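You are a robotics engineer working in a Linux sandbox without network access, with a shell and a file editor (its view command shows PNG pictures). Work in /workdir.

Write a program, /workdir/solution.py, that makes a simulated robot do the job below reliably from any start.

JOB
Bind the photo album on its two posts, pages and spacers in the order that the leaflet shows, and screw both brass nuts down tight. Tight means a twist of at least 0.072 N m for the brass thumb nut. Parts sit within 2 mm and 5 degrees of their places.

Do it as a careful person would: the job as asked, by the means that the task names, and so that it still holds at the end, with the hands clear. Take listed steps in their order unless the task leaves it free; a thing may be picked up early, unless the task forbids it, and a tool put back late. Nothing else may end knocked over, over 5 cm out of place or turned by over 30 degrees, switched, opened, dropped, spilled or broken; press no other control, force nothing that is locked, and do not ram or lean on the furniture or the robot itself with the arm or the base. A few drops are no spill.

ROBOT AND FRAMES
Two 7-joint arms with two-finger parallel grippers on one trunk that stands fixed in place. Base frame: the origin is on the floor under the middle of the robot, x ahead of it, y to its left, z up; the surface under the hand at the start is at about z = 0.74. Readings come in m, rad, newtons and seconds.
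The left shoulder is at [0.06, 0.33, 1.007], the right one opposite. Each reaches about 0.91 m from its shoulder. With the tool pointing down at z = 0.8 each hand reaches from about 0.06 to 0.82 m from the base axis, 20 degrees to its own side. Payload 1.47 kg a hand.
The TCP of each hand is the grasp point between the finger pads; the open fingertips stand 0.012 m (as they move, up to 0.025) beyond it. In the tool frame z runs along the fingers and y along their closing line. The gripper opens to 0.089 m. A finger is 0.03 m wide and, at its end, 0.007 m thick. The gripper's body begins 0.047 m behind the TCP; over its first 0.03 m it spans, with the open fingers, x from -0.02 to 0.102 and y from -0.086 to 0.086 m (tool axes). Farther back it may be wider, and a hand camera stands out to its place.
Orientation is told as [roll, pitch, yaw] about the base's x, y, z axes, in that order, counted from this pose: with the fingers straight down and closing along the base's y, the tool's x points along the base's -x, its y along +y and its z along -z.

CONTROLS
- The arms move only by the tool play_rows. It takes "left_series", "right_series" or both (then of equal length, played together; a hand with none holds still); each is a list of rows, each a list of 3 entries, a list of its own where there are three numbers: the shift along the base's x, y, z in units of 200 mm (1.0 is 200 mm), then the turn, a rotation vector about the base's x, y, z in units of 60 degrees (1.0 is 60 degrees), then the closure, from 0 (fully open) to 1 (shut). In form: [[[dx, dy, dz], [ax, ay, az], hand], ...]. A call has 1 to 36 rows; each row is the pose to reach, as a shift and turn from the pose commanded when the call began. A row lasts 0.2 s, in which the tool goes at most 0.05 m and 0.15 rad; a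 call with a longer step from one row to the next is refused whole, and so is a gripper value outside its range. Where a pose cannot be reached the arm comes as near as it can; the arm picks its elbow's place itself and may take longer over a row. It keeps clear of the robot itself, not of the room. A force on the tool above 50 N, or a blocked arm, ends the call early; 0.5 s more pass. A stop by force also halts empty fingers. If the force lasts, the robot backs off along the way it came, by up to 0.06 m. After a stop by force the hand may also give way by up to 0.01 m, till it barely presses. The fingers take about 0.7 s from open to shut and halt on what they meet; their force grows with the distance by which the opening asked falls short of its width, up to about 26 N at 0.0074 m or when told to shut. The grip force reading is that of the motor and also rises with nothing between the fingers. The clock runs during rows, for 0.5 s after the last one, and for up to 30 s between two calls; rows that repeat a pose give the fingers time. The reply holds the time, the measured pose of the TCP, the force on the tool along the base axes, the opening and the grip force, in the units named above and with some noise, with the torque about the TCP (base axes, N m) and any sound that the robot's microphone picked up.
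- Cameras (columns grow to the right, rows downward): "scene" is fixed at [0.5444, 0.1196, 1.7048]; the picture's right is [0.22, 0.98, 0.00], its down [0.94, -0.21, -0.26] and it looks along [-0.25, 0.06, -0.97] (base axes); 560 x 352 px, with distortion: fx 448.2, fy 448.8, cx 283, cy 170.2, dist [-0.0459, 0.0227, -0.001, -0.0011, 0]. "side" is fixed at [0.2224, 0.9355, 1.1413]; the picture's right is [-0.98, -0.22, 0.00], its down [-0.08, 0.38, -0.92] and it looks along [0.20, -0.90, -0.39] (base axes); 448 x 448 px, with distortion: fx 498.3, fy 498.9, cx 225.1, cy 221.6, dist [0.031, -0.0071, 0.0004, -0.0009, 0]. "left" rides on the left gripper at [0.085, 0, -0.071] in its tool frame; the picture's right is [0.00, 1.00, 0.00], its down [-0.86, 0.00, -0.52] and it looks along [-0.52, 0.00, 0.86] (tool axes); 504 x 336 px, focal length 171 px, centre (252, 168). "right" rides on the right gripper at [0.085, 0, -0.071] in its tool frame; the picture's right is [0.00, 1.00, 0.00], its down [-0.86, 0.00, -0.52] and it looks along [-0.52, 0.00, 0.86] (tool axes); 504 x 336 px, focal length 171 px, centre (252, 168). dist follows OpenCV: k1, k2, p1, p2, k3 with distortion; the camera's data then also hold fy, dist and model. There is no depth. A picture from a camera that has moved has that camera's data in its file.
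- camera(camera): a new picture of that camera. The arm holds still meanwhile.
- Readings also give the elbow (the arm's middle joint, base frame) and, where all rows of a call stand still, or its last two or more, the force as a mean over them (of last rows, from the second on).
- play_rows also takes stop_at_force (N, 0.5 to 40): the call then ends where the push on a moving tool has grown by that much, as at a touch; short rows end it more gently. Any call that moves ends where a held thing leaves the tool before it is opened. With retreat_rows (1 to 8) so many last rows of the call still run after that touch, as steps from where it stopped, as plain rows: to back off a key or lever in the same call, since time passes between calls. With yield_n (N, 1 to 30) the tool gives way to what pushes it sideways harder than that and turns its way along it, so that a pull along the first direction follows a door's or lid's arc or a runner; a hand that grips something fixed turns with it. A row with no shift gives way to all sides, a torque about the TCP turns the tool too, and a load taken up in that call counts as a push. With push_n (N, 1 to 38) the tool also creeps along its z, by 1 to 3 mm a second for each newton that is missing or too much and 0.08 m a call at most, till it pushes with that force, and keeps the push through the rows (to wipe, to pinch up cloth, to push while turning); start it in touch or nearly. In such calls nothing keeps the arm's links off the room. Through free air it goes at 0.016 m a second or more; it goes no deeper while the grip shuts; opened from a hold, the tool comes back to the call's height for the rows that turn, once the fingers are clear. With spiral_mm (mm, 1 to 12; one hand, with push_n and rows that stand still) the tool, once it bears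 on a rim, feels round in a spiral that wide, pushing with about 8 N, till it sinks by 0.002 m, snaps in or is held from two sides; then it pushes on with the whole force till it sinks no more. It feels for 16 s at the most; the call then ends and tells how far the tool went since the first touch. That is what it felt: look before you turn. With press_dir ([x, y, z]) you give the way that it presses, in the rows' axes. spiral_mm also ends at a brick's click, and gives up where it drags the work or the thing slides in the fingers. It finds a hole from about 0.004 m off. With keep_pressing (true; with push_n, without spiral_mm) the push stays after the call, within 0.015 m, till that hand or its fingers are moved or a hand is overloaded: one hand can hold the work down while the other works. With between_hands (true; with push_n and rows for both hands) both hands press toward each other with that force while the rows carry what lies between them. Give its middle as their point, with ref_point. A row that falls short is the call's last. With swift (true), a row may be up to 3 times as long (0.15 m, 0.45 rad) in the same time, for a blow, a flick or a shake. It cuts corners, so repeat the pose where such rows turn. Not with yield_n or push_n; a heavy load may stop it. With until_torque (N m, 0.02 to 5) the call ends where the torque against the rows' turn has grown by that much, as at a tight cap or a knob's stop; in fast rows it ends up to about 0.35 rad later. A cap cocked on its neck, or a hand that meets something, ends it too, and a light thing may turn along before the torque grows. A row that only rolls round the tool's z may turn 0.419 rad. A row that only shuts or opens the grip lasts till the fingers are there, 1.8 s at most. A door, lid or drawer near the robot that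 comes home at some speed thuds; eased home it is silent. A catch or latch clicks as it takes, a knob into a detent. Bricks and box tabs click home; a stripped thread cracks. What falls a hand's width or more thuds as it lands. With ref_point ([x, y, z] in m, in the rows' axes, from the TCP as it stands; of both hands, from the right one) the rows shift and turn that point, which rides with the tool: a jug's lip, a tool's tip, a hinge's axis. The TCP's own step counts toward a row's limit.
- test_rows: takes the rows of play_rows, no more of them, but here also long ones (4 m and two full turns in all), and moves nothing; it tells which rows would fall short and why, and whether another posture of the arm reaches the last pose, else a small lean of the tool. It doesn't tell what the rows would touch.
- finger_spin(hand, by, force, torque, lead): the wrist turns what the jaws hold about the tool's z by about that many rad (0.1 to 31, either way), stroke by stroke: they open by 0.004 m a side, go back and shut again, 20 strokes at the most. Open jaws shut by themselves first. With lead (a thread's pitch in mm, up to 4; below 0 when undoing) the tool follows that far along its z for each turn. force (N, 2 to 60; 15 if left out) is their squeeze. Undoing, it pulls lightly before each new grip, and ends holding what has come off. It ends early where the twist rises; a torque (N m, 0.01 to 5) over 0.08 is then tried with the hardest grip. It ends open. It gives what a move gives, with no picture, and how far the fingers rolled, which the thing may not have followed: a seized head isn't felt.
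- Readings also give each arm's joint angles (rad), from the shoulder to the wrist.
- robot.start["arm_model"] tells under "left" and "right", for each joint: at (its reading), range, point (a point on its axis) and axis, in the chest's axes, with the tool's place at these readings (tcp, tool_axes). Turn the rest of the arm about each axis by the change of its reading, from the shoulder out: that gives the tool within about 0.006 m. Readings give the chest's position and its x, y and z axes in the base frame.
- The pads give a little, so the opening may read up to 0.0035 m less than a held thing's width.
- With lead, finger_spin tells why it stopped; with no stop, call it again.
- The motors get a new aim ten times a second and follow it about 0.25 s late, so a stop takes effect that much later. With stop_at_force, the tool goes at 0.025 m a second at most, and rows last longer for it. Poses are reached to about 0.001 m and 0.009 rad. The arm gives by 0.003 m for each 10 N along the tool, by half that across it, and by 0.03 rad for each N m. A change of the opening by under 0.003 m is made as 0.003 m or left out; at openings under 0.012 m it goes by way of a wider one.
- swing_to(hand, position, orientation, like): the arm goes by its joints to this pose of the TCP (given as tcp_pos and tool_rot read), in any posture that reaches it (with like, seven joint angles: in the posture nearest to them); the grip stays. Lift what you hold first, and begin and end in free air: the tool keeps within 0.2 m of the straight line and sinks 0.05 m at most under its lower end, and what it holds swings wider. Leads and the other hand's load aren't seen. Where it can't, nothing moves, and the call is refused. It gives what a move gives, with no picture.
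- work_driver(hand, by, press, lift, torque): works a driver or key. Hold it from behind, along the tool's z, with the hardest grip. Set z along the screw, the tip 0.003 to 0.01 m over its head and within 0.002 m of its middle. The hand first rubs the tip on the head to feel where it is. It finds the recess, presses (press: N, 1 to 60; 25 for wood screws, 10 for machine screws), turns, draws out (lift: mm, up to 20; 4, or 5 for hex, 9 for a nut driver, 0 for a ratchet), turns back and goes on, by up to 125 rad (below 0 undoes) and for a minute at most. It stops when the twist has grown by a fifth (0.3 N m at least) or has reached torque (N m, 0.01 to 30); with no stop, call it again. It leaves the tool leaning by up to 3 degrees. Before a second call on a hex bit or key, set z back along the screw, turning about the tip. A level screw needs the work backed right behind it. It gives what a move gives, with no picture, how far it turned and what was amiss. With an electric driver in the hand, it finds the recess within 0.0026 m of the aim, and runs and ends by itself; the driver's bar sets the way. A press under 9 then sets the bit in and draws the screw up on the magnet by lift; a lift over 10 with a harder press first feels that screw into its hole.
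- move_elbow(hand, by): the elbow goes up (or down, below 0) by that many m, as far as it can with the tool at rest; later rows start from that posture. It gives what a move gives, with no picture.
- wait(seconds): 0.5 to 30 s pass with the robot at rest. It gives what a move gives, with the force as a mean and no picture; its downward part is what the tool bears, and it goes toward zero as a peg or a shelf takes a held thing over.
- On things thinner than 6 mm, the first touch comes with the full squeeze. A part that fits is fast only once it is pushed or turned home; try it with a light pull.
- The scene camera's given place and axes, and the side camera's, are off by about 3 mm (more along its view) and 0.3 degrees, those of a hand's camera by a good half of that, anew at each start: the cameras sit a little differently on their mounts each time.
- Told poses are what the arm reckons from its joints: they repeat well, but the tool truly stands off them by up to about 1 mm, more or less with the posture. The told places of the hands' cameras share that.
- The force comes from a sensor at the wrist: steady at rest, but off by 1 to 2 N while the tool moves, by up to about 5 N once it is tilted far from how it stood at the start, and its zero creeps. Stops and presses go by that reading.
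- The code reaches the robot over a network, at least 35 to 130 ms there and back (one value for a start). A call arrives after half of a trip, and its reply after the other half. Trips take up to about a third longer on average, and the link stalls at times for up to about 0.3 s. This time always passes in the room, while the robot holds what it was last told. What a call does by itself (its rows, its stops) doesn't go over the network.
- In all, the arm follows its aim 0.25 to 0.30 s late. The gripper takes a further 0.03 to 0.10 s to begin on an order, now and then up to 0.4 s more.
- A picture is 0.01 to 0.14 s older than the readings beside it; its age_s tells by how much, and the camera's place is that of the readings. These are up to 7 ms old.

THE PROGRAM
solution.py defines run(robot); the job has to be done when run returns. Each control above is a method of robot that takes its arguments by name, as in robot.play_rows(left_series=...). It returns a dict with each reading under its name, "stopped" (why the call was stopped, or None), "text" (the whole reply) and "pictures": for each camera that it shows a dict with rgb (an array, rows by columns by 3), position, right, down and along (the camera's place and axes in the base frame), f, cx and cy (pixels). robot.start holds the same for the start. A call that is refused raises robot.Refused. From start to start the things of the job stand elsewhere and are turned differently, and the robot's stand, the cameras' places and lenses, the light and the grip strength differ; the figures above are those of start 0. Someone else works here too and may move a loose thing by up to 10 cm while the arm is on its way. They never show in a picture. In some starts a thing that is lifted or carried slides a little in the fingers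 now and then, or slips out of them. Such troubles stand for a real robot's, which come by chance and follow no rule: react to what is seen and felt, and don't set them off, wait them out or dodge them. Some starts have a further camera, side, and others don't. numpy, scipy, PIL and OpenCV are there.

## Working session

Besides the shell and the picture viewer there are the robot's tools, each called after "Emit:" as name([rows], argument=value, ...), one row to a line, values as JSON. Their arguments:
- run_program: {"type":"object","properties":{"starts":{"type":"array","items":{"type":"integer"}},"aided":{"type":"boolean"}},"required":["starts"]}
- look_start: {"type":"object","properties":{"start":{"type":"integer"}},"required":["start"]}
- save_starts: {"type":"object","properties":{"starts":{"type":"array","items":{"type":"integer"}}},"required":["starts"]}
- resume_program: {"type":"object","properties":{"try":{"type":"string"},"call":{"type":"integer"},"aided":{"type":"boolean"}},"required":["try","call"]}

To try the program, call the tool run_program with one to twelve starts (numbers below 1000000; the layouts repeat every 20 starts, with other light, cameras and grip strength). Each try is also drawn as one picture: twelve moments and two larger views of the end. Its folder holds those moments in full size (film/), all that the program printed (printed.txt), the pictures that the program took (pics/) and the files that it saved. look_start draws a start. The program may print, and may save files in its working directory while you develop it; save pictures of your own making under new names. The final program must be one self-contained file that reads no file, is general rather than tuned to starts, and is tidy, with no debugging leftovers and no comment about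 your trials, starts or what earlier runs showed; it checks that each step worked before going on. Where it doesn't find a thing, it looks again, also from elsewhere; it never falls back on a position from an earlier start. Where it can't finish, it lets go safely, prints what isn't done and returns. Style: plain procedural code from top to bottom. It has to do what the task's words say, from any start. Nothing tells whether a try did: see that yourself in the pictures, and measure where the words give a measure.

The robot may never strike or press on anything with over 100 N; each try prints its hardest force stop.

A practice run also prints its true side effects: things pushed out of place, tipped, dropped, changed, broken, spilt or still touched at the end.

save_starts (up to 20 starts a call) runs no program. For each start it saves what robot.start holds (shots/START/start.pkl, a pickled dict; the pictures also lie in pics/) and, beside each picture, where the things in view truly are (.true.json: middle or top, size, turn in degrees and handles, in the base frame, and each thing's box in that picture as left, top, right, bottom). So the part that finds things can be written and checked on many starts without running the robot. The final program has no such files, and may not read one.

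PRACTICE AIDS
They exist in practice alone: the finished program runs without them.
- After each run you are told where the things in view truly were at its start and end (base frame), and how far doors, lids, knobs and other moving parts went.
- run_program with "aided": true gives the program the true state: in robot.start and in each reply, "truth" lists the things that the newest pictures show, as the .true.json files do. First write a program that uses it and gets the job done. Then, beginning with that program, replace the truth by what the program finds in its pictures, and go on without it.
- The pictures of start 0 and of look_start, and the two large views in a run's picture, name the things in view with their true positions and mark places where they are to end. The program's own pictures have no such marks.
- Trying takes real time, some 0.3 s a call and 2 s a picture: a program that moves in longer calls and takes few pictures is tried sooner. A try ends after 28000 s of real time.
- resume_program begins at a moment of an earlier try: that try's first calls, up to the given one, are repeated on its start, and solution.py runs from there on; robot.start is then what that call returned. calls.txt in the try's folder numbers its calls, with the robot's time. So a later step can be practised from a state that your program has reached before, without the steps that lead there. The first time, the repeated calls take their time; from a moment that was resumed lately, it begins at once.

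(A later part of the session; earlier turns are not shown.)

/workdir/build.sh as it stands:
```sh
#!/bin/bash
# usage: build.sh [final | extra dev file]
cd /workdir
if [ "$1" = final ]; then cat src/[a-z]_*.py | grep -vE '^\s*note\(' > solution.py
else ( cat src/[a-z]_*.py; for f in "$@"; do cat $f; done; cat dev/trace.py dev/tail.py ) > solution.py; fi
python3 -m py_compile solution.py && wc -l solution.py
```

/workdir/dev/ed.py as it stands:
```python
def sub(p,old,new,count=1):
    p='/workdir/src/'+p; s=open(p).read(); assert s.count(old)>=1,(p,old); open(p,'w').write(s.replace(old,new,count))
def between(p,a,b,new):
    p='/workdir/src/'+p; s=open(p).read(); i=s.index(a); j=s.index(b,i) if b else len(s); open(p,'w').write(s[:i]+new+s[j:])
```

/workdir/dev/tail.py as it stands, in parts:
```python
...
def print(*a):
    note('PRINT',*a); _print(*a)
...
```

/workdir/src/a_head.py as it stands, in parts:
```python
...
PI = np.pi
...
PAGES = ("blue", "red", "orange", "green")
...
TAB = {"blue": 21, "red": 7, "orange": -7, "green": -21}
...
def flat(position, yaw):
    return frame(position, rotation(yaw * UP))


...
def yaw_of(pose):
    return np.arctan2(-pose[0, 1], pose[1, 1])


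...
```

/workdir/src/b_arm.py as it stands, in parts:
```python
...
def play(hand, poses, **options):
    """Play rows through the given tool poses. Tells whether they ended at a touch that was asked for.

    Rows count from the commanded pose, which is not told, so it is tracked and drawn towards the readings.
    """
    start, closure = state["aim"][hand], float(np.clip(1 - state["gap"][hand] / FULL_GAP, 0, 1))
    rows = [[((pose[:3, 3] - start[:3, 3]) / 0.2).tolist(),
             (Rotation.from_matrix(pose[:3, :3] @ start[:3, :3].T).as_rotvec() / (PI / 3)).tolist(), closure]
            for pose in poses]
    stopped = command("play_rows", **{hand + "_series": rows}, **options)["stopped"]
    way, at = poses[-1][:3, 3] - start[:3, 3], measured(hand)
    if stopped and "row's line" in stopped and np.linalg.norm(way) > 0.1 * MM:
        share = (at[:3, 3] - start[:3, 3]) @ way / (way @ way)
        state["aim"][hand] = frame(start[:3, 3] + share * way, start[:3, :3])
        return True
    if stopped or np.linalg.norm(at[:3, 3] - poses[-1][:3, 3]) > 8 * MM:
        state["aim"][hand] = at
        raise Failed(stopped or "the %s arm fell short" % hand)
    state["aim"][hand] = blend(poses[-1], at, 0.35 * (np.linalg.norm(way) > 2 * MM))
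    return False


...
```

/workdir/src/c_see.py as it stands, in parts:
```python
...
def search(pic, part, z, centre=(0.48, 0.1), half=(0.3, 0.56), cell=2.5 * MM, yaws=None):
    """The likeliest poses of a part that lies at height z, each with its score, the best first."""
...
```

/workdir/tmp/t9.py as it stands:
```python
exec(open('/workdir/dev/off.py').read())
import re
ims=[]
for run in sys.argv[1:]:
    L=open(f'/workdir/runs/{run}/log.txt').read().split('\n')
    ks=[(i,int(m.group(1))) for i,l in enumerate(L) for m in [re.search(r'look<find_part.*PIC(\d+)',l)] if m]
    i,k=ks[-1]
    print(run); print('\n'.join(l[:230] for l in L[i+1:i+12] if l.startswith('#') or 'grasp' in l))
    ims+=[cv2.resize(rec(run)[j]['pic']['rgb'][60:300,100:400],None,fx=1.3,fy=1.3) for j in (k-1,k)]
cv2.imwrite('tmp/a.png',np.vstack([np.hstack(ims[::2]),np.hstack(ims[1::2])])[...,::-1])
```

```bash
cd /workdir; python3 tmp/t9.py 039_start24 039_start27 039_start29 >/dev/null; for s in 24 27 29; do echo == $s; grep -E "floors|set_gap<grasp|TRIAL|PRINT|find_part \[" runs/039_start$s/log.txt | grep -v "w58\.\|w59\.\|w25\.\|w24\." | sed -E 's/STOP:.*//; s/play_rows //; s/<lay_clear<locate_clear//; s/\{.*\}//; s/ j3=.* j7=[-0-9.]*//; s/find_part \[[^]]*\]//; s/T\[[^]]*\]//' | cut -c1-170 | tail -n 26; done
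```

```text
== 24
#  -> [661.7, 102.9, 739.0] yaw 2.1 lean 0.2 | true [661.0, 102.8, 743.0] yaw 2.0 lean 0.0 tilt 0
154 t208.8 set_gap<grasp<pick_part  L p[650.1, 102.4, 761.6] r[-0.002, -0.002, -3.098] F[-1.3, 0.4, 2.9]  w56.4 g27.2 E[0.4, -0.0, 1.2]
# TRIAL 2 xRxRo
#  -> [601.6, 240.7, 752.2] yaw -3.0 lean 0.5 | true [600.9, 239.4, 759.0] yaw -4.0 lean 0.0 tilt 10
# PRINT the fingers came down on something
#  -> [601.6, 240.5, 752.7] yaw -2.9 lean 0.6 | true [600.9, 239.4, 759.0] yaw -4.0 lean 0.0 tilt 10
# floors [745.5 755.3]
189 t258.6 set_gap<grasp<lay_clear  L p[557.2, 238.9, 773.8] r[-0.134, 0.0, 3.092] F[0.5, -1.6, 3.7]  w56.1 g27.8 E[0.7, -0.8, 2.5]
#  -> [659.4, 102.7, 739.6] yaw 0.1 lean 0.4 | true [658.0, 103.0, 743.0] yaw -0.0 lean 0.0 tilt 0
205 t284.2 set_gap<grasp<pick_part  L p[647.8, 101.8, 761.6] r[0.0, 0.0, -3.14] F[-0.2, 0.0, 2.7]  w56.1 g27.6 E[0.4, -0.8, 1.2]
# TRIAL 3 xRo
# PRINT stopped in row 6 (left hand): the held thing left the tool; the commanded pose is now the measured one
#  -> [659.1, 101.1, 739.7] yaw 0.1 lean 0.3 | true [658.0, 101.0, 743.0] yaw -0.0 lean 0.0 tilt 0
219 t301.3 set_gap<grasp<pick_part  L p[647.5, 101.3, 761.8] r[0.0, 0.0, -3.14] F[-0.4, -0.2, 2.6]  w56.1 g27.7 E[0.4, 0.3, 1.3]
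# TRIAL 4 o
#  -> [535.3, 190.2, 748.1] yaw -11.6 lean 0.3 | true [533.9, 190.2, 754.0] yaw -12.0 lean 0.0 tilt 6
236 t323.8 set_gap<grasp<pick_part  L p[522.8, 193.2, 773.3] r[0.0, 0.002, 2.939] F[-0.5, 1.1, 2.0]  w48.5 g0.6 E[-0.7, 0.6, 0.4]
# PRINT the fingers missed what they were to take
#  -> [536.1, 211.0, 747.6] yaw 5.3 lean 0.4 | true [534.8, 211.5, 751.0] yaw 5.0 lean 0.0 tilt 3
249 t340.2 set_gap<grasp<pick_part  L p[524.5, 209.3, 768.9] r[-0.007, -0.002, -3.053] F[0.1, -0.6, 0.4]  w60.7 g4.6 E[0.4, -0.6, 0.5]
250 t346.2 set_gap<grasp<pick_part  L p[524.6, 209.6, 769.6] r[-0.007, -0.002, -3.053] F[0.0, 0.1, 2.5]  w60.4 g28.1 E[0.5, -0.3, 1.2]
# PRINT the fingers missed what they were to take
#  -> [530.8, 222.8, 747.9] yaw 10.5 lean 0.4 | true [529.2, 223.0, 751.0] yaw 10.0 lean 0.0 tilt 0
# PRINT the fingers came down on something
# TRIAL 5 xxx
# PRINT blue o o xRxRo xRo o xxx
== 27
#  -> [378.3, 218.5, 748.2] yaw 165.8 lean 0.1 | true [378.5, 217.6, 750.0] yaw 166.0 lean 0.0 tilt 2
310 t472.7 set_gap<grasp<pick_part  L p[391.3, 214.7, 776.7] r[0.002, -0.003, -0.25] F[-1.9, 0.7, 7.9]  w44.4 g2.4 E[1.3, -0.9, 2.7]
# PRINT the fingers missed what they were to take
#  -> [378.3, 217.0, 748.4] yaw 165.9 lean 0.2 | true [378.5, 216.6, 750.0] yaw 166.0 lean 0.0 tilt 2
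# floors [747.4 745.6]
331 t508.5 set_gap<grasp<lay_clear  L p[422.1, 206.3, 769.1] r[0.03, 0.0, -0.25] F[-0.9, 2.1, 6.5]  w55.9 g24.7 E[0.3, 0.8, 1.3]
#  -> [599.9, 128.6, 740.3] yaw 1.6 lean 0.2 | true [600.0, 126.9, 743.0] yaw 1.0 lean 0.0 tilt 0
348 t540.1 set_gap<grasp<pick_part  L p[588.6, 128.4, 762.1] r[-0.002, -0.002, -3.107] F[0.1, -0.1, 3.0]  w55.9 g27.4 E[0.7, 0.1, 1.5]
# TRIAL 4 xRo
#  -> [472.3, 194.7, 747.6] yaw -13.7 lean 0.1 | true [472.5, 193.4, 751.0] yaw -14.0 lean 0.0 tilt 2
365 t564.4 set_gap<grasp<pick_part  L p[459.9, 198.2, 773.5] r[-0.004, 0.001, 2.902] F[0.5, 0.3, 1.7]  w48.5 g0.8 E[-0.8, 0.7, -0.3]
# PRINT the fingers missed what they were to take
#  -> [471.2, 221.7, 749.3] yaw -4.0 lean 0.2 | true [470.9, 220.4, 751.0] yaw -4.0 lean 0.0 tilt 0
# PRINT the fingers came down on something
#  -> [471.2, 223.0, 749.2] yaw -3.3 lean 0.5 | true [470.9, 222.3, 751.0] yaw -3.0 lean 0.0 tilt 0
# floors [745.5 760.8]
397 t610.6 set_gap<grasp<lay_clear  L p[426.1, 221.2, 774.8] r[-0.213, 0.0, 3.086] F[0.2, -0.6, 1.6]  w48.0 g0.2 E[0.1, 0.2, 0.8]
# PRINT The blue: the fingers missed what they were to take.
#  -> [471.3, 228.6, 747.7] yaw -2.7 lean 0.2 | true [471.9, 227.3, 751.0] yaw -3.0 lean 0.0 tilt 0
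# floors [754.3 758.1]
418 t642.6 set_gap<grasp<lay_clear  L p[460.0, 226.6, 777.2] r[-0.049, -0.002, 3.093] F[0.7, -2.9, 1.1]  w48.7 g1.4 E[0.8, -1.4, -0.1]
# PRINT The blue: the fingers missed what they were to take.
#  -> [472.0, 237.7, 747.4] yaw -0.0 lean 1.0 | true [472.0, 237.0, 751.0] yaw -0.0 lean 0.0 tilt 0
# PRINT the fingers came down on something
# TRIAL 5 xxRRx
# PRINT blue o xRo xRo o xRo xxRRx
== 29
#  -> [408.3, 287.2, 745.8] yaw -3.9 lean 0.7 | true [407.9, 287.4, 751.0] yaw -4.0 lean 0.0 tilt 0
# PRINT the fingers came down on something
#  -> [408.3, 287.3, 746.5] yaw -4.1 lean 0.9 | true [407.9, 287.4, 751.0] yaw -4.0 lean 0.0 tilt 0
# floors [758.1 755.4]
276 t418.7 set_gap<grasp<lay_clear  L p[363.7, 291.5, 779.2] r[0.033, -0.004, 3.072] F[0.0, -0.1, 3.7]  w48.0 g0.4 E[0.3, 0.1, 0.8]
# PRINT The red: the fingers missed what they were to take.
#  -> [408.2, 287.1, 747.4] yaw -3.6 lean 0.4 | true [407.9, 287.4, 751.0] yaw -4.0 lean 0.0 tilt 0
# floors [758.7 755.8]
297 t449.4 set_gap<grasp<lay_clear  L p[396.1, 288.7, 778.6] r[0.035, -0.002, 3.081] F[0.3, -0.1, 0.7]  w48.0 g0.1 E[-0.2, -0.0, -0.1]
# PRINT The red: the fingers missed what they were to take.
#  -> [408.5, 288.7, 748.5] yaw -2.8 lean 0.4 | true [407.9, 289.3, 751.0] yaw -3.0 lean 0.0 tilt 0
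# floors [757.4 755.7]
318 t481.1 set_gap<grasp<lay_clear  L p[323.5, 293.1, 778.7] r[0.021, 0.002, 3.093] F[-1.7, -0.2, 5.2]  w48.4 g0.0 E[-0.1, -0.4, 1.3]
# PRINT The red: the fingers missed what they were to take.
#  -> [408.4, 288.7, 748.6] yaw -3.0 lean 0.4 | true [407.9, 289.3, 751.0] yaw -3.0 lean 0.0 tilt 0
# floors [758.  755.5]
339 t512.5 set_gap<grasp<lay_clear  L p[363.7, 293.0, 779.6] r[0.028, -0.002, 3.088] F[-2.2, 3.1, 7.1]  w48.8 g2.5 E[0.2, 1.2, 1.3]
# PRINT The red: the fingers missed what they were to take.
#  -> [408.3, 288.9, 748.0] yaw -2.8 lean 0.7 | true [407.9, 289.3, 751.0] yaw -3.0 lean 0.0 tilt 0
# floors [757.8 755.5]
360 t544.3 set_gap<grasp<lay_clear  L p[396.5, 290.0, 777.7] r[0.03, -0.002, 3.093] F[0.1, -0.1, 0.4]  w48.0 g0.0 E[0.2, -0.2, -0.3]
# PRINT The red: the fingers missed what they were to take.
#  -> [408.3, 288.9, 748.0] yaw -2.9 lean 0.3 | true [407.9, 289.3, 751.0] yaw -3.0 lean 0.0 tilt 0
# PRINT the fingers came down on something
# TRIAL 3 xRRRxRRRRRx
# PRINT red o xRo xRRo xRRRxRRRRRx
```

View /workdir/tmp/a.png

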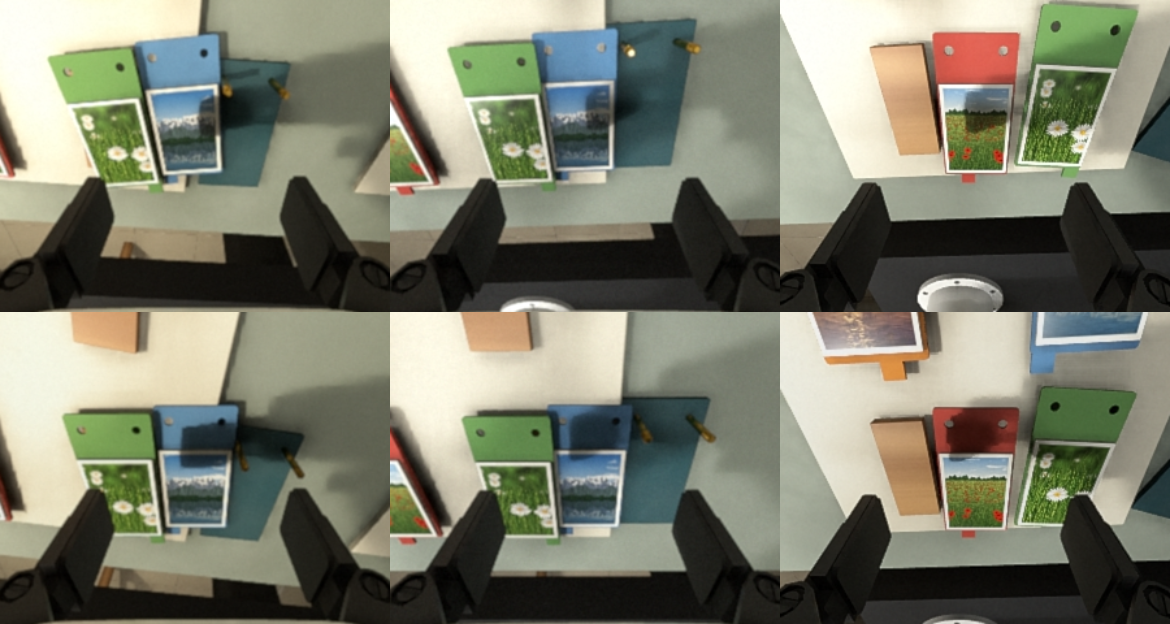

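```bash
cd /workdir; python3 - <<'EOF'
import glob,re
n=0;rows=[]
for d in sorted(glob.glob('runs/0[23]*_start*')):
    k=int(d[5:8])
    if k<27 or k>33: continue
    try: L=open(d+'/log.txt').read().split('\n')
    except: continue
    n+=1; ev=[]
    for i,l in enumerate(L):
        if 'STOP:' in l and 'left the tool' in l:
            tag=l.split()[3]; m=re.search(r'row (\d+)',l); p=re.search(r'p\[([^]]*)\]',l).group(1).split(', ')
            part=next((re.search(r'PRINT (The \w+|A nut)',x).group(1)[2:] for x in L[i:i+8] if 'PRINT' in x and re.search(r'PRINT (The \w+|A nut)',x)),'?')
            ev.append(f"{part.split()[-1]}:{tag.split('<')[1]}/r{m.group(1)}/z{float(p[2]):.0f}")
        if 'slid in the' in l and 'PRINT' in l: ev.append('droop')
    print(d[5:],ev)
print(n)
EOF
```

```text
027_start9 []
028_start12 []
029_start9 []
030_start4 []
031_start0 []
031_start1 []
031_start3 ['orange:rise/r5/z807']
031_start5 []
031_start6 []
031_start9 ['nut:rise/r5/z815']
032_start11 []
032_start13 []
032_start14 ['album:rise/r4/z806', 'album:carry/r11/z806']
032_start3 []
032_start7 []
032_start8 ['droop', 'droop']
033_start11 ['green:rise/r7/z839', 'cover:rise/r10/z855']
033_start14 ['blue:thread_on/r4/z801', 'nut:rise/r6/z815']
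033_start15 ['album:carry/r6/z805', 'cover:rise/r7/z828', 'nut:carry/r6/z816', 'nut:carry/r9/z815']
033_start16 []
033_start17 []
033_start18 []
033_start8 ['cover:rise/r7/z832']
23
```

```bash
cd /workdir; cat > tmp/p4.py <<'EOF'
exec(open('/workdir/dev/ed.py').read())
between('e_stack.py','def lay_clear(','    grip = flat(','''def other_grips(part, pose):
    """Ways to take a part that lies awkwardly: x and y (mm) of the place, the turn of the fingers, and the width (mm)."""
    if part == "spacer":
        turn = -np.copysign(PI / 2, yaw_of(pose))
        return [(0, y, turn, 22) for y in (0, 28, -28)] + [(x, 0, 0, 56) for x in (17, -17)]
    last = (-122, TAB[part], 0, 14) if part in PAGES else (-108, 0, 0, 56)
    return [(x, 0, 0, 56) for x in (-45, -85, 12)] + [last, (-12, 0, 0, 56)]


def lay_clear(hand, part, pose, count):
    """Take a part by one of its other grips, and lay it on the table between the boards."""
    x, y, turn, width = other_grips(part, pose)[count]
''')
EOF
python3 tmp/p4.py; sed -n '/^def other_grips/,/^def sight_posts/p' src/e_stack.py; ./build.sh dev/e10.py
```

```text
def other_grips(part, pose):
    """Ways to take a part that lies awkwardly: x and y (mm) of the place, the turn of the fingers, and the width (mm)."""
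    if part == "spacer":
        turn = -np.copysign(PI / 2, yaw_of(pose))
        return [(0, y, turn, 22) for y in (0, 28, -28)] + [(x, 0, 0, 56) for x in (17, -17)]
    last = (-122, TAB[part], 0, 14) if part in PAGES else (-108, 0, 0, 56)
    return [(x, 0, 0, 56) for x in (-45, -85, 12)] + [last, (-12, 0, 0, 56)]


def lay_clear(hand, part, pose, count):
    """Take a part by one of its other grips, and lay it on the table between the boards."""
    x, y, turn, width = other_grips(part, pose)[count]
    grip = flat([x * MM, y * MM, 0], turn)
    clear = blend(*state["boards"], 0.5) @ frame([(65 - np.mean(PLATE[kind_of(part)]["x"])) * MM, 0, 0])
    state["lost"][part] = pose
    try:
        travel(hand, over(pose @ grip, 0))
        grasp(hand, straddle(hand, over(pose @ grip, 0), width), width, floor=True, spare=6)
        carry(hand, over(clear @ grip, 0, TABLE + 0.045), TABLE + (CARRY_CLEAR + 18) * MM)
        state["lost"][part] = clear
    except Failed as trouble:
        print("The %s: %s." % (part, trouble))
    put_down(hand)


def locate_clear(part, missed):
    """Find a part, and lay it elsewhere if it still lies at the pose where it could not be taken."""
    hand, pose = locate(part)
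    for count in range(5):
        if missed is None or apart(pose[:3, 3], missed[:3, 3]) > 0.012:
            break
        lay_clear(hand, part, pose, count)
        hand, pose = locate(part)
    return hand, pose


def sight_posts(pic):
1708 solution.py
```

Emit:
run_program(starts=[29,27,30,31,32,33], aided=true)

```text
start 29: the program ran to its end; ended at 882 s after 566 calls; force stops 0; side effects: none; picture: runs/040_start29/film.png
truly, at the start (base frame, m): album back middle [0.48, 0.055, 0.76], turned 80.0 degrees; lake page middle [0.503, 0.23, 0.759], turned -90.0 degrees; spacer strip middle [0.53, -0.075, 0.757], turned -90.0 degrees; poppies page middle [0.367, 0.34, 0.759], turned -90.0 degrees; spacer strip middle [0.475, -0.075, 0.757], turned -90.0 degrees; sunset page middle [0.503, 0.34, 0.759], turned -90.0 degrees; spacer strip middle [0.42, -0.075, 0.757], turned -90.0 degrees; daisies page middle [0.367, 0.23, 0.759], turned -90.0 degrees; album cover middle [0.485, -0.19, 0.756], turned -90.0 degrees; brass thumb nut middle [0.328, -0.095, 0.754], turned 142.0 degrees; brass thumb nut middle [0.379, -0.282, 0.746], turned -167.0 degrees; cardboard base middle [0.447, -0.348, 0.745], turned 93.0 degrees; photo album leaflet middle [0.72, 0.016, 0.873], turned -89.0 degrees; album cover board middle [0.44, -0.135, 0.748], turned -90.0 degrees; album page board middle [0.44, 0.285, 0.748], turned -90.0 degrees
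truly, at the end (base frame, m): album back middle [0.365, 0.108, 0.76], turned -110.0 degrees; lake page middle [0.504, 0.231, 0.759], turned -86.0 degrees; spacer strip middle [0.53, -0.075, 0.757], turned -90.0 degrees; poppies page middle [0.323, 0.195, 0.759], turned -100.0 degrees; spacer strip middle [0.475, -0.075, 0.757], turned -90.0 degrees; sunset page middle [0.503, 0.34, 0.759], turned -89.0 degrees; spacer strip middle [0.42, -0.075, 0.757], turned -90.0 degrees; daisies page middle [0.374, 0.235, 0.759], turned -94.0 degrees; album cover middle [0.485, -0.19, 0.756], turned -90.0 degrees; brass thumb nut middle [0.328, -0.095, 0.754], turned 142.0 degrees; brass thumb nut middle [0.379, -0.282, 0.746], turned -167.0 degrees; cardboard base middle [0.447, -0.348, 0.745], turned 93.0 degrees; album cover board middle [0.44, -0.135, 0.748], turned -90.0 degrees; album page board middle [0.44, 0.285, 0.748], turned -90.0 degrees
the fingers came down on something
the fingers came down on something
The red: stopped in row 3 (left hand): the held thing left the tool; the commanded pose is now the measured one.
The red: the fingers came down on something.
the fingers came down on something
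the fingers came down on something
the fingers came down on something
The red: the fingers missed what they were to take.
The red: the fingers missed what they were to take.
The red: the fingers missed what they were to take.
the fingers came down on something
The red: the fingers missed what they were to take.
The red: the fingers missed what they were to take.
The red: the fingers missed what they were to take.
the fingers came down on something
red o xRo xRRo xRo xRo xRRRRo xRRRRo o xRo
clock 882 cpu 76 pics 77

start 27: the program ran to its end; ended at 618 s after 384 calls; force stops 0; side effects: none; picture: runs/040_start27/film.png
truly, at the start (base frame, m): album back middle [0.442, 0.12, 0.76], turned -83.0 degrees; lake page middle [0.553, 0.28, 0.759], turned -90.0 degrees; spacer strip middle [0.578, -0.021, 0.757], turned -87.0 degrees; poppies page middle [0.417, 0.39, 0.759], turned -90.0 degrees; spacer strip middle [0.523, -0.024, 0.757], turned -87.0 degrees; sunset page middle [0.553, 0.39, 0.759], turned -90.0 degrees; spacer strip middle [0.468, -0.027, 0.757], turned -87.0 degrees; daisies page middle [0.417, 0.28, 0.759], turned -90.0 degrees; album cover middle [0.539, -0.138, 0.756], turned -87.0 degrees; brass thumb nut middle [0.536, -0.083, 0.754], turned 169.0 degrees; brass thumb nut middle [0.432, -0.174, 0.754], turned -129.0 degrees; cardboard base middle [0.44, -0.296, 0.745], turned 90.0 degrees; album cover board middle [0.491, -0.086, 0.748], turned -87.0 degrees; album page board middle [0.49, 0.335, 0.748], turned -90.0 degrees; photo album leaflet middle [0.776, 0.136, 0.873], turned -89.0 degrees
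truly, at the end (base frame, m): album back middle [0.425, 0.169, 0.76], turned -99.0 degrees; lake page middle [0.416, 0.224, 0.751], turned -90.0 degrees; spacer strip middle [0.578, -0.021, 0.757], turned -87.0 degrees; poppies page middle [0.417, 0.391, 0.759], turned -90.0 degrees; spacer strip middle [0.523, -0.024, 0.757], turned -87.0 degrees; sunset page middle [0.553, 0.391, 0.759], turned -90.0 degrees; spacer strip middle [0.468, -0.027, 0.757], turned -87.0 degrees; daisies page middle [0.417, 0.281, 0.759], turned -90.0 degrees; album cover middle [0.539, -0.138, 0.756], turned -87.0 degrees; brass thumb nut middle [0.536, -0.083, 0.754], turned 169.0 degrees; brass thumb nut middle [0.432, -0.174, 0.754], turned -129.0 degrees; cardboard base middle [0.44, -0.296, 0.745], turned 90.0 degrees; album page board middle [0.49, 0.336, 0.748], turned -90.0 degrees; album cover board middle [0.491, -0.086, 0.748], turned -87.0 degrees
the fingers came down on something
the fingers came down on something
the fingers came down on something
the fingers came down on something
the fingers missed what they were to take
the fingers came down on something
blue o xRo xRo xRo xxx
clock 618 cpu 57 pics 100

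start 30: the program ran to its end; ended at 579 s after 372 calls; force stops 0; side effects: none; picture: runs/040_start30/film.png
truly, at the start (base frame, m): album back middle [0.379, 0.067, 0.76], turned -118.0 degrees; lake page middle [0.529, 0.237, 0.759], turned -87.0 degrees; spacer strip middle [0.53, -0.075, 0.757], turned -90.0 degrees; poppies page middle [0.388, 0.34, 0.759], turned -87.0 degrees; spacer strip middle [0.475, -0.075, 0.757], turned -90.0 degrees; sunset page middle [0.524, 0.347, 0.759], turned -87.0 degrees; spacer strip middle [0.42, -0.075, 0.757], turned -90.0 degrees; daisies page middle [0.393, 0.23, 0.759], turned -87.0 degrees; album cover middle [0.485, -0.19, 0.756], turned -90.0 degrees; brass thumb nut middle [0.305, -0.252, 0.754], turned -122.0 degrees; brass thumb nut middle [0.563, 0.001, 0.747], turned 7.0 degrees; album page board middle [0.463, 0.289, 0.748], turned -87.0 degrees; album cover board middle [0.44, -0.135, 0.748], turned -90.0 degrees; cardboard base middle [0.461, -0.343, 0.745], turned 90.0 degrees; photo album leaflet middle [0.745, 0.147, 0.873], turned -97.0 degrees
truly, at the end (base frame, m): album back middle [0.394, 0.104, 0.76], turned -106.0 degrees; lake page middle [0.529, 0.237, 0.759], turned -87.0 degrees; spacer strip middle [0.53, -0.075, 0.757], turned -90.0 degrees; poppies page middle [0.388, 0.34, 0.759], turned -87.0 degrees; spacer strip middle [0.451, -0.031, 0.749], turned -89.0 degrees; sunset page middle [0.524, 0.347, 0.759], turned -87.0 degrees; spacer strip middle [0.429, -0.075, 0.759], turned -88.0 degrees; daisies page middle [0.393, 0.23, 0.759], turned -87.0 degrees; album cover middle [0.485, -0.19, 0.756], turned -90.0 degrees; brass thumb nut middle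 [0.305, -0.252, 0.754], turned -122.0 degrees; brass thumb nut middle [0.563, 0.001, 0.747], turned 7.0 degrees; cardboard base middle [0.461, -0.343, 0.745], turned 90.0 degrees; album cover board middle [0.44, -0.135, 0.748], turned -90.0 degrees; album page board middle [0.463, 0.289, 0.748], turned -87.0 degrees
the fingers came down on something
the fingers came down on something
the fingers came down on something
the fingers came down on something
the fingers came down on something
stopped in row 3 (left hand): the held thing left the tool; the commanded pose is now the measured one
spacer o xo o xRo xRo xRo xRo xRo o
clock 579 cpu 23 pics 57

start 31: the program ran to its end; ended at 386 s after 256 calls; force stops 0; side effects: none; picture: runs/040_start31/film.png
truly, at the start (base frame, m): album back middle [0.548, 0.169, 0.76], turned 151.0 degrees; lake page middle [0.553, 0.33, 0.759], turned -90.0 degrees; spacer strip middle [0.58, 0.025, 0.757], turned -90.0 degrees; poppies page middle [0.417, 0.44, 0.759], turned -90.0 degrees; spacer strip middle [0.525, 0.025, 0.757], turned -90.0 degrees; sunset page middle [0.553, 0.44, 0.759], turned -90.0 degrees; spacer strip middle [0.47, 0.025, 0.757], turned -90.0 degrees; daisies page middle [0.417, 0.33, 0.759], turned -90.0 degrees; album cover middle [0.535, -0.09, 0.756], turned -90.0 degrees; brass thumb nut middle [0.43, -0.126, 0.754], turned 15.0 degrees; brass thumb nut middle [0.352, 0.098, 0.746], turned 16.0 degrees; album cover board middle [0.49, -0.035, 0.748], turned -90.0 degrees; cardboard base middle [0.475, -0.245, 0.745], turned 94.0 degrees; album page board middle [0.49, 0.385, 0.748], turned -90.0 degrees
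truly, at the end (base frame, m): album back middle [0.407, 0.203, 0.76], turned -111.0 degrees; lake page middle [0.553, 0.33, 0.759], turned -90.0 degrees; spacer strip middle [0.58, 0.025, 0.757], turned -90.0 degrees; poppies page middle [0.417, 0.44, 0.759], turned -90.0 degrees; spacer strip middle [0.525, 0.025, 0.757], turned -90.0 degrees; sunset page middle [0.553, 0.44, 0.759], turned -90.0 degrees; spacer strip middle [0.552, 0.175, 0.741], turned -89.0 degrees; daisies page middle [0.417, 0.33, 0.759], turned -90.0 degrees; album cover middle [0.535, -0.09, 0.756], turned -90.0 degrees; brass thumb nut middle [0.43, -0.126, 0.754], turned 15.0 degrees; brass thumb nut middle [0.352, 0.098, 0.746], turned 16.0 degrees; cardboard base middle [0.475, -0.245, 0.745], turned 94.0 degrees; album page board middle [0.49, 0.385, 0.748], turned -90.0 degrees; album cover board middle [0.49, -0.035, 0.748], turned -90.0 degrees; photo album leaflet middle [0.815, 0.174, 0.873], turned -107.0 degrees
the fingers came down on something
the fingers came down on something
the fingers came down on something
stopped in row 6 (left hand): the held thing left the tool; the commanded pose is now the measured one
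the fingers missed what they were to take
 count)
    ~~~~~~~~~^^^^^^^^^^^^^^^^^^^^^^^^^
  File "solution.py", line 1587, in lay_clear
    _C[0]+=1; return _lay(*a)
                     ~~~~^^^^
  File "solution.py", line 1047, in lay_clear
    put_down(hand)
    ~~~~~~~~^^^^^^
  File "solution.py", line 980, in put_down
    lower(hand, TABLE + finger_length(opening(hand)) * MM, 2.5)
    ~~~~~^^^^^^^^^^^^^^^^^^^^^^^^^^^^^^^^^^^^^^^^^^^^^^^^^^^^^^
  File "solution.py", line 285, in lower
    return move(hand, at_height(state["aim"][hand], z), step=step, stop_at_force=force)
  File "solution.py", line 270, in move
    return any(play(hand, poses[first:first + batch] + [goal] * (first + batch >= count), **options)
               for first in range(0, count, batch))
  File "solution.py", line 270, in <genexpr>
    return any(play(hand, poses[first:first + batch] + [goal] * (first + batch >= count), **options)
               ~~~~^^^^^^^^^^^^^^^^^^^^^^^^^^^^^^^^^^^^^^^^^^^^^^^^^^^^^^^^^^^^^^^^^^^^^^^^^^^^^^^^^
  File "solution.py", line 252, in play
    raise Failed(stopped or "the %s arm fell short" % hand)
<run_path>.Failed: stopped in row 9 (left hand): the held thing left the tool; the commanded pose is now the measured one

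clock 386 cpu 16 pics 41

start 32: the program ran to its end; ended at 444 s after 290 calls; force stops 0; side effects: none; picture: runs/040_start32/film.png
truly, at the start (base frame, m): album back middle [0.56, 0.223, 0.76], turned 62.0 degrees; lake page middle [0.603, 0.38, 0.759], turned -90.0 degrees; spacer strip middle [0.625, 0.076, 0.757], turned -87.0 degrees; poppies page middle [0.467, 0.49, 0.759], turned -90.0 degrees; spacer strip middle [0.57, 0.073, 0.757], turned -87.0 degrees; sunset page middle [0.603, 0.49, 0.759], turned -90.0 degrees; spacer strip middle [0.515, 0.07, 0.757], turned -87.0 degrees; daisies page middle [0.467, 0.38, 0.759], turned -90.0 degrees; album cover middle [0.586, -0.041, 0.756], turned -87.0 degrees; brass thumb nut middle [0.576, -0.107, 0.754], turned 64.0 degrees; brass thumb nut middle [0.463, 0.021, 0.754], turned 135.0 degrees; cardboard base middle [0.538, -0.196, 0.745], turned 93.0 degrees; album cover board middle [0.538, 0.011, 0.748], turned -87.0 degrees; album page board middle [0.54, 0.435, 0.748], turned -90.0 degrees
truly, at the end (base frame, m): album back middle [0.439, 0.244, 0.76], turned -130.0 degrees; lake page middle [0.603, 0.38, 0.759], turned -90.0 degrees; spacer strip middle [0.625, 0.076, 0.757], turned -87.0 degrees; poppies page middle [0.459, 0.443, 0.751], turned -93.0 degrees; spacer strip middle [0.57, 0.073, 0.757], turned -87.0 degrees; sunset page middle [0.603, 0.49, 0.759], turned -90.0 degrees; spacer strip middle [0.515, 0.07, 0.757], turned -87.0 degrees; daisies page middle [0.466, 0.384, 0.759], turned -95.0 degrees; album cover middle [0.586, -0.041, 0.756], turned -87.0 degrees; brass thumb nut middle [0.576, -0.107, 0.754], turned 64.0 degrees; brass thumb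 nut middle [0.463, 0.021, 0.754], turned 135.0 degrees; album page board middle [0.54, 0.435, 0.748], turned -90.0 degrees; cardboard base middle [0.538, -0.196, 0.745], turned 93.0 degrees; album cover board middle [0.538, 0.011, 0.748], turned -87.0 degrees
the fingers came down on something
The red: stopped in row 3 (left hand): the held thing left the tool; the commanded pose is now the measured one.
The red: stopped in row 7 (left hand): the held thing left the tool; the commanded pose is now the measured one.
The red: the fingers missed what they were to take.
The red: the fingers missed what they were to take.
The red: the fingers missed what they were to take.
the fingers came down on something
The red: the fingers missed what they were to take.
The red: the fingers missed what they were to take.
The red: the fingers missed what they were to take.
The red: stopped in row 3 (left hand): the held thing left the tool; the commanded pose is now the measured one.
The red: the fingers missed what they were to take.
the fingers came down on something
red o xRRRRRxRRRRRx
clock 444 cpu 38 pics 37

start 33: the program ran to its end; ended at 442 s after 303 calls; force stops 0; side effects: none; picture: runs/040_start33/film.png
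truly, at the start (base frame, m): album back middle [0.413, 0.068, 0.76], turned -91.0 degrees; lake page middle [0.553, 0.23, 0.759], turned -90.0 degrees; spacer strip middle [0.58, -0.075, 0.757], turned -90.0 degrees; poppies page middle [0.417, 0.34, 0.759], turned -90.0 degrees; spacer strip middle [0.525, -0.075, 0.757], turned -90.0 degrees; sunset page middle [0.553, 0.34, 0.759], turned -90.0 degrees; spacer strip middle [0.47, -0.075, 0.757], turned -90.0 degrees; daisies page middle [0.417, 0.23, 0.759], turned -90.0 degrees; album cover middle [0.535, -0.19, 0.756], turned -90.0 degrees; brass thumb nut middle [0.353, -0.032, 0.754], turned -152.0 degrees; brass thumb nut middle [0.36, -0.166, 0.754], turned -66.0 degrees; album page board middle [0.49, 0.285, 0.748], turned -90.0 degrees; album cover board middle [0.49, -0.135, 0.748], turned -90.0 degrees; photo album leaflet middle [0.777, 0.153, 0.873], turned -85.0 degrees; cardboard base middle [0.491, -0.344, 0.745], turned 85.0 degrees
truly, at the end (base frame, m): album back middle [0.411, 0.107, 0.76], turned -111.0 degrees; lake page middle [0.554, 0.23, 0.759], turned -90.0 degrees; spacer strip middle [0.58, -0.075, 0.757], turned -90.0 degrees; poppies page middle [0.418, 0.343, 0.759], turned -93.0 degrees; spacer strip middle [0.525, -0.075, 0.757], turned -90.0 degrees; sunset page middle [0.473, 0.239, 0.764], turned -98.0 degrees; spacer strip middle [0.47, -0.075, 0.757], turned -90.0 degrees; daisies page middle [0.417, 0.227, 0.759], turned -91.0 degrees; album cover middle [0.535, -0.19, 0.756], turned -90.0 degrees; brass thumb nut middle [0.353, -0.032, 0.754], turned -152.0 degrees; brass thumb nut middle [0.36, -0.166, 0.754], turned -66.0 degrees; cardboard base middle [0.491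, -0.344, 0.745], turned 85.0 degrees; album cover board middle [0.49, -0.135, 0.748], turned -90.0 degrees; album page board middle [0.49, 0.285, 0.748], turned -90.0 degrees
the fingers came down on something
stopped in row 8 (left hand): the held thing left the tool; the commanded pose is now the measured one
the fingers came down on something
The orange: stopped in row 3 (left hand): the held thing left the tool; the commanded pose is now the measured one.
the fingers came down on something
orange o xRo o o o o xRRo o xRo
clock 442 cpu 43 pics 49
```

```bash
cd /workdir; python3 tmp/t9.py 040_start27 040_start32 >/dev/null; for s in 27 32; do echo == $s; grep -E "floors|set_gap<grasp|TRIAL|PRINT|find_part \[" runs/040_start$s/log.txt | grep -v "w58\.\|w59\.\|w25\.\|w24\.\|w17\.\|w16\." | sed -E 's/STOP:.*//; s/play_rows //; s/<lay_clear<locate_clear//; s/\{.*\}//; s/ j3=.* j7=[-0-9.]*//; s/find_part \[[^]]*\]//; s/T\[[^]]*\]//' | cut -c1-150 > tmp/l.txt; if [ $s = 27 ]; then tail -n 22 tmp/l.txt; else sed -n 5,28p tmp/l.txt; tail -n 14 tmp/l.txt; fi; done
```

```text
== 27
#  -> None
#  -> None
#  -> [372.8, 204.0, 741.0] yaw 165.1 lean 0.2 | true [461.5, 183.4, 767.0] yaw -14.0 lean 0.0 tilt 15
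# PRINT the fingers came down on something
#  -> None
#  -> None
#  -> [372.6, 203.9, 740.9] yaw 165.3 lean 0.3 | true [461.5, 183.4, 767.0] yaw -14.0 lean 0.0 tilt 15
# floors [747.5 745.7]
324 t518.5 set_gap<grasp<lay_clear  L p[416.9, 192.9, 769.0] r[0.032, 0.004, -0.252] F[-1.2, 2.9, 7.3]  w55.7 g22.2 E[0.9, 0.9, 1.6]
#  -> [508.0, 125.1, 740.1] yaw -178.4 lean 0.4 | true [508.0, 124.2, 743.0] yaw -178.0 lean 0.0 tilt 0
344 t556.2 set_gap<grasp<pick_part  L p[520.5, 125.3, 762.0] r[0.002, -0.002, 0.033] F[-0.6, 0.8, 3.0]  w55.9 g27.3 E[0.5, -0.2, 1.3]
# TRIAL 3 xRo
#  -> [469.2, 197.9, 747.6] yaw -14.6 lean 0.1 | true [469.5, 197.4, 751.0] yaw -14.0 lean 0.0 tilt 3
# PRINT the fingers came down on something
#  -> [470.1, 209.9, 748.4] yaw -7.9 lean 0.1 | true [470.5, 208.8, 751.0] yaw -8.0 lean 0.0 tilt 0
370 t596.0 set_gap<grasp<pick_part  L p[458.2, 211.8, 774.1] r[-0.005, -0.004, 3.002] F[-0.3, -0.5, 3.9]  w61.9 g1.0 E[-0.0, 0.2, 0.3]
371 t597.6 set_gap<grasp<pick_part  L p[458.2, 213.0, 774.3] r[-0.003, -0.002, 3.004] F[-1.0, 1.6, 6.5]  w50.4 g0.3 E[-0.0, 1.4, 0.5]
# PRINT the fingers missed what they were to take
#  -> [467.8, 225.1, 748.0] yaw 0.2 lean 0.5 | true [468.0, 224.0, 751.0] yaw -0.0 lean 0.0 tilt 0
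# PRINT the fingers came down on something
# TRIAL 4 xxx
# PRINT blue o xRo xRo xRo xxx
== 32
43 t66.3 set_gap<grasp<pick_part  L p[506.1, 490.6, 772.6] r[0.004, 0.0, -3.138] F[0.2, -0.4, 0.2]  w55.9 g22.6 E[-0.1, 0.2, 0.0]
# TRIAL 0 o
#  -> [505.1, 445.5, 750.8] yaw -4.9 lean 1.0 | true [505.6, 443.7, 755.0] yaw -7.0 lean 0.0 tilt 10
# PRINT the fingers came down on something
#  -> [505.2, 445.7, 750.1] yaw -5.1 lean 1.0 | true [505.6, 443.7, 755.0] yaw -7.0 lean 0.0 tilt 10
# floors [751.4 755.4]
78 t117.3 set_gap<grasp<lay_clear  L p[461.5, 450.2, 777.8] r[-0.051, 0.003, 3.053] F[-0.6, 0.2, 2.6]  w48.0 g0.3 
# PRINT The red: stopped in row 3 (left hand): the held thing left the tool; the commanded pose is now the measured one.
#  -> [505.4, 443.0, 750.5] yaw -4.9 lean 0.8 | true [505.7, 441.6, 755.0] yaw -6.0 lean 0.0 tilt 9
# floors [751.1 756.1]
99 t148.7 set_gap<grasp<lay_clear  L p[421.1, 451.1, 776.1] r[-0.079, 0.0, 3.056] F[-1.9, 2.8, 7.8]  w54.8 g16.4 E[0.5, 2.3, 1.7]
# PRINT The red: stopped in row 7 (left hand): the held thing left the tool; the commanded pose is now the measured one.
#  -> [508.8, 445.4, 749.0] yaw -0.1 lean 0.6 | true [509.0, 444.0, 751.0] yaw -0.0 lean 0.0 tilt 0
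# floors [753.5 755.2]
121 t181.6 set_gap<grasp<lay_clear  L p[521.4, 445.6, 777.9] r[-0.026, -0.007, -3.14] F[-0.6, 0.9, 3.7]  w48.4 g1.5 E[0.6, 0.8, 2.3]
# PRINT The red: the fingers missed what they were to take.
#  -> [508.9, 445.4, 749.0] yaw -0.3 lean 0.6 | true [509.0, 444.0, 751.0] yaw -0.0 lean 0.0 tilt 0
# floors [747.8 747.4]
142 t217.1 set_gap<grasp<lay_clear  L p[389.1, 453.5, 774.6] r[0.014, 0.003, 3.134] F[-4.6, -2.6, 14.5]  w6.0 g2.3 E[2.2, 0.1, 2.6]
# PRINT The red: the fingers missed what they were to take.
#  -> [508.9, 442.6, 747.8] yaw -2.0 lean 0.3 | true [510.0, 442.2, 751.0] yaw -2.0 lean 0.0 tilt 0
# floors [758.3 755.2]
163 t249.6 set_gap<grasp<lay_clear  L p[496.3, 445.5, 779.6] r[0.037, 0.0, 3.107] F[-1.7, 2.9, 5.4]  w48.8 g2.0 E[-0.6, 1.6, 1.7]
# PRINT The red: the fingers missed what they were to take.
235 t357.8 set_gap<grasp<lay_clear  L p[521.9, 443.6, 778.8] r[-0.024, -0.003, 3.105] F[-0.7, 2.1, 3.6]  w48.4 g1.6 E[0.6, 2.2, 1.8]
# PRINT The red: the fingers missed what they were to take.
#  -> [509.1, 442.1, 749.0] yaw -2.4 lean 0.8 | true [510.0, 442.2, 751.0] yaw -2.0 lean 0.0 tilt 0
# floors [747.5 747.1]
256 t393.7 set_gap<grasp<lay_clear  L p[390.4, 455.9, 774.7] r[0.005, 0.007, 3.098] F[-1.0, -0.1, 3.6]  w1.6 g0.0 
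# PRINT The red: stopped in row 3 (left hand): the held thing left the tool; the commanded pose is now the measured one.
#  -> [510.0, 440.8, 749.1] yaw -3.0 lean 0.2 | true [510.9, 440.3, 751.0] yaw -3.0 lean 0.0 tilt 0
# floors [758.2 755.2]
277 t424.7 set_gap<grasp<lay_clear  L p[498.1, 444.3, 779.5] r[0.033, 0.003, 3.091] F[0.1, 3.1, 4.4]  w48.8 g2.5 E[-0.0, 2.0, 1.7]
# PRINT The red: the fingers missed what they were to take.
#  -> [509.9, 440.7, 747.9] yaw -2.8 lean 0.4 | true [510.9, 440.3, 751.0] yaw -3.0 lean 0.0 tilt 0
# PRINT the fingers came down on something
# TRIAL 1 xRRRRRxRRRRRx
# PRINT red o xRRRRRxRRRRRx
```

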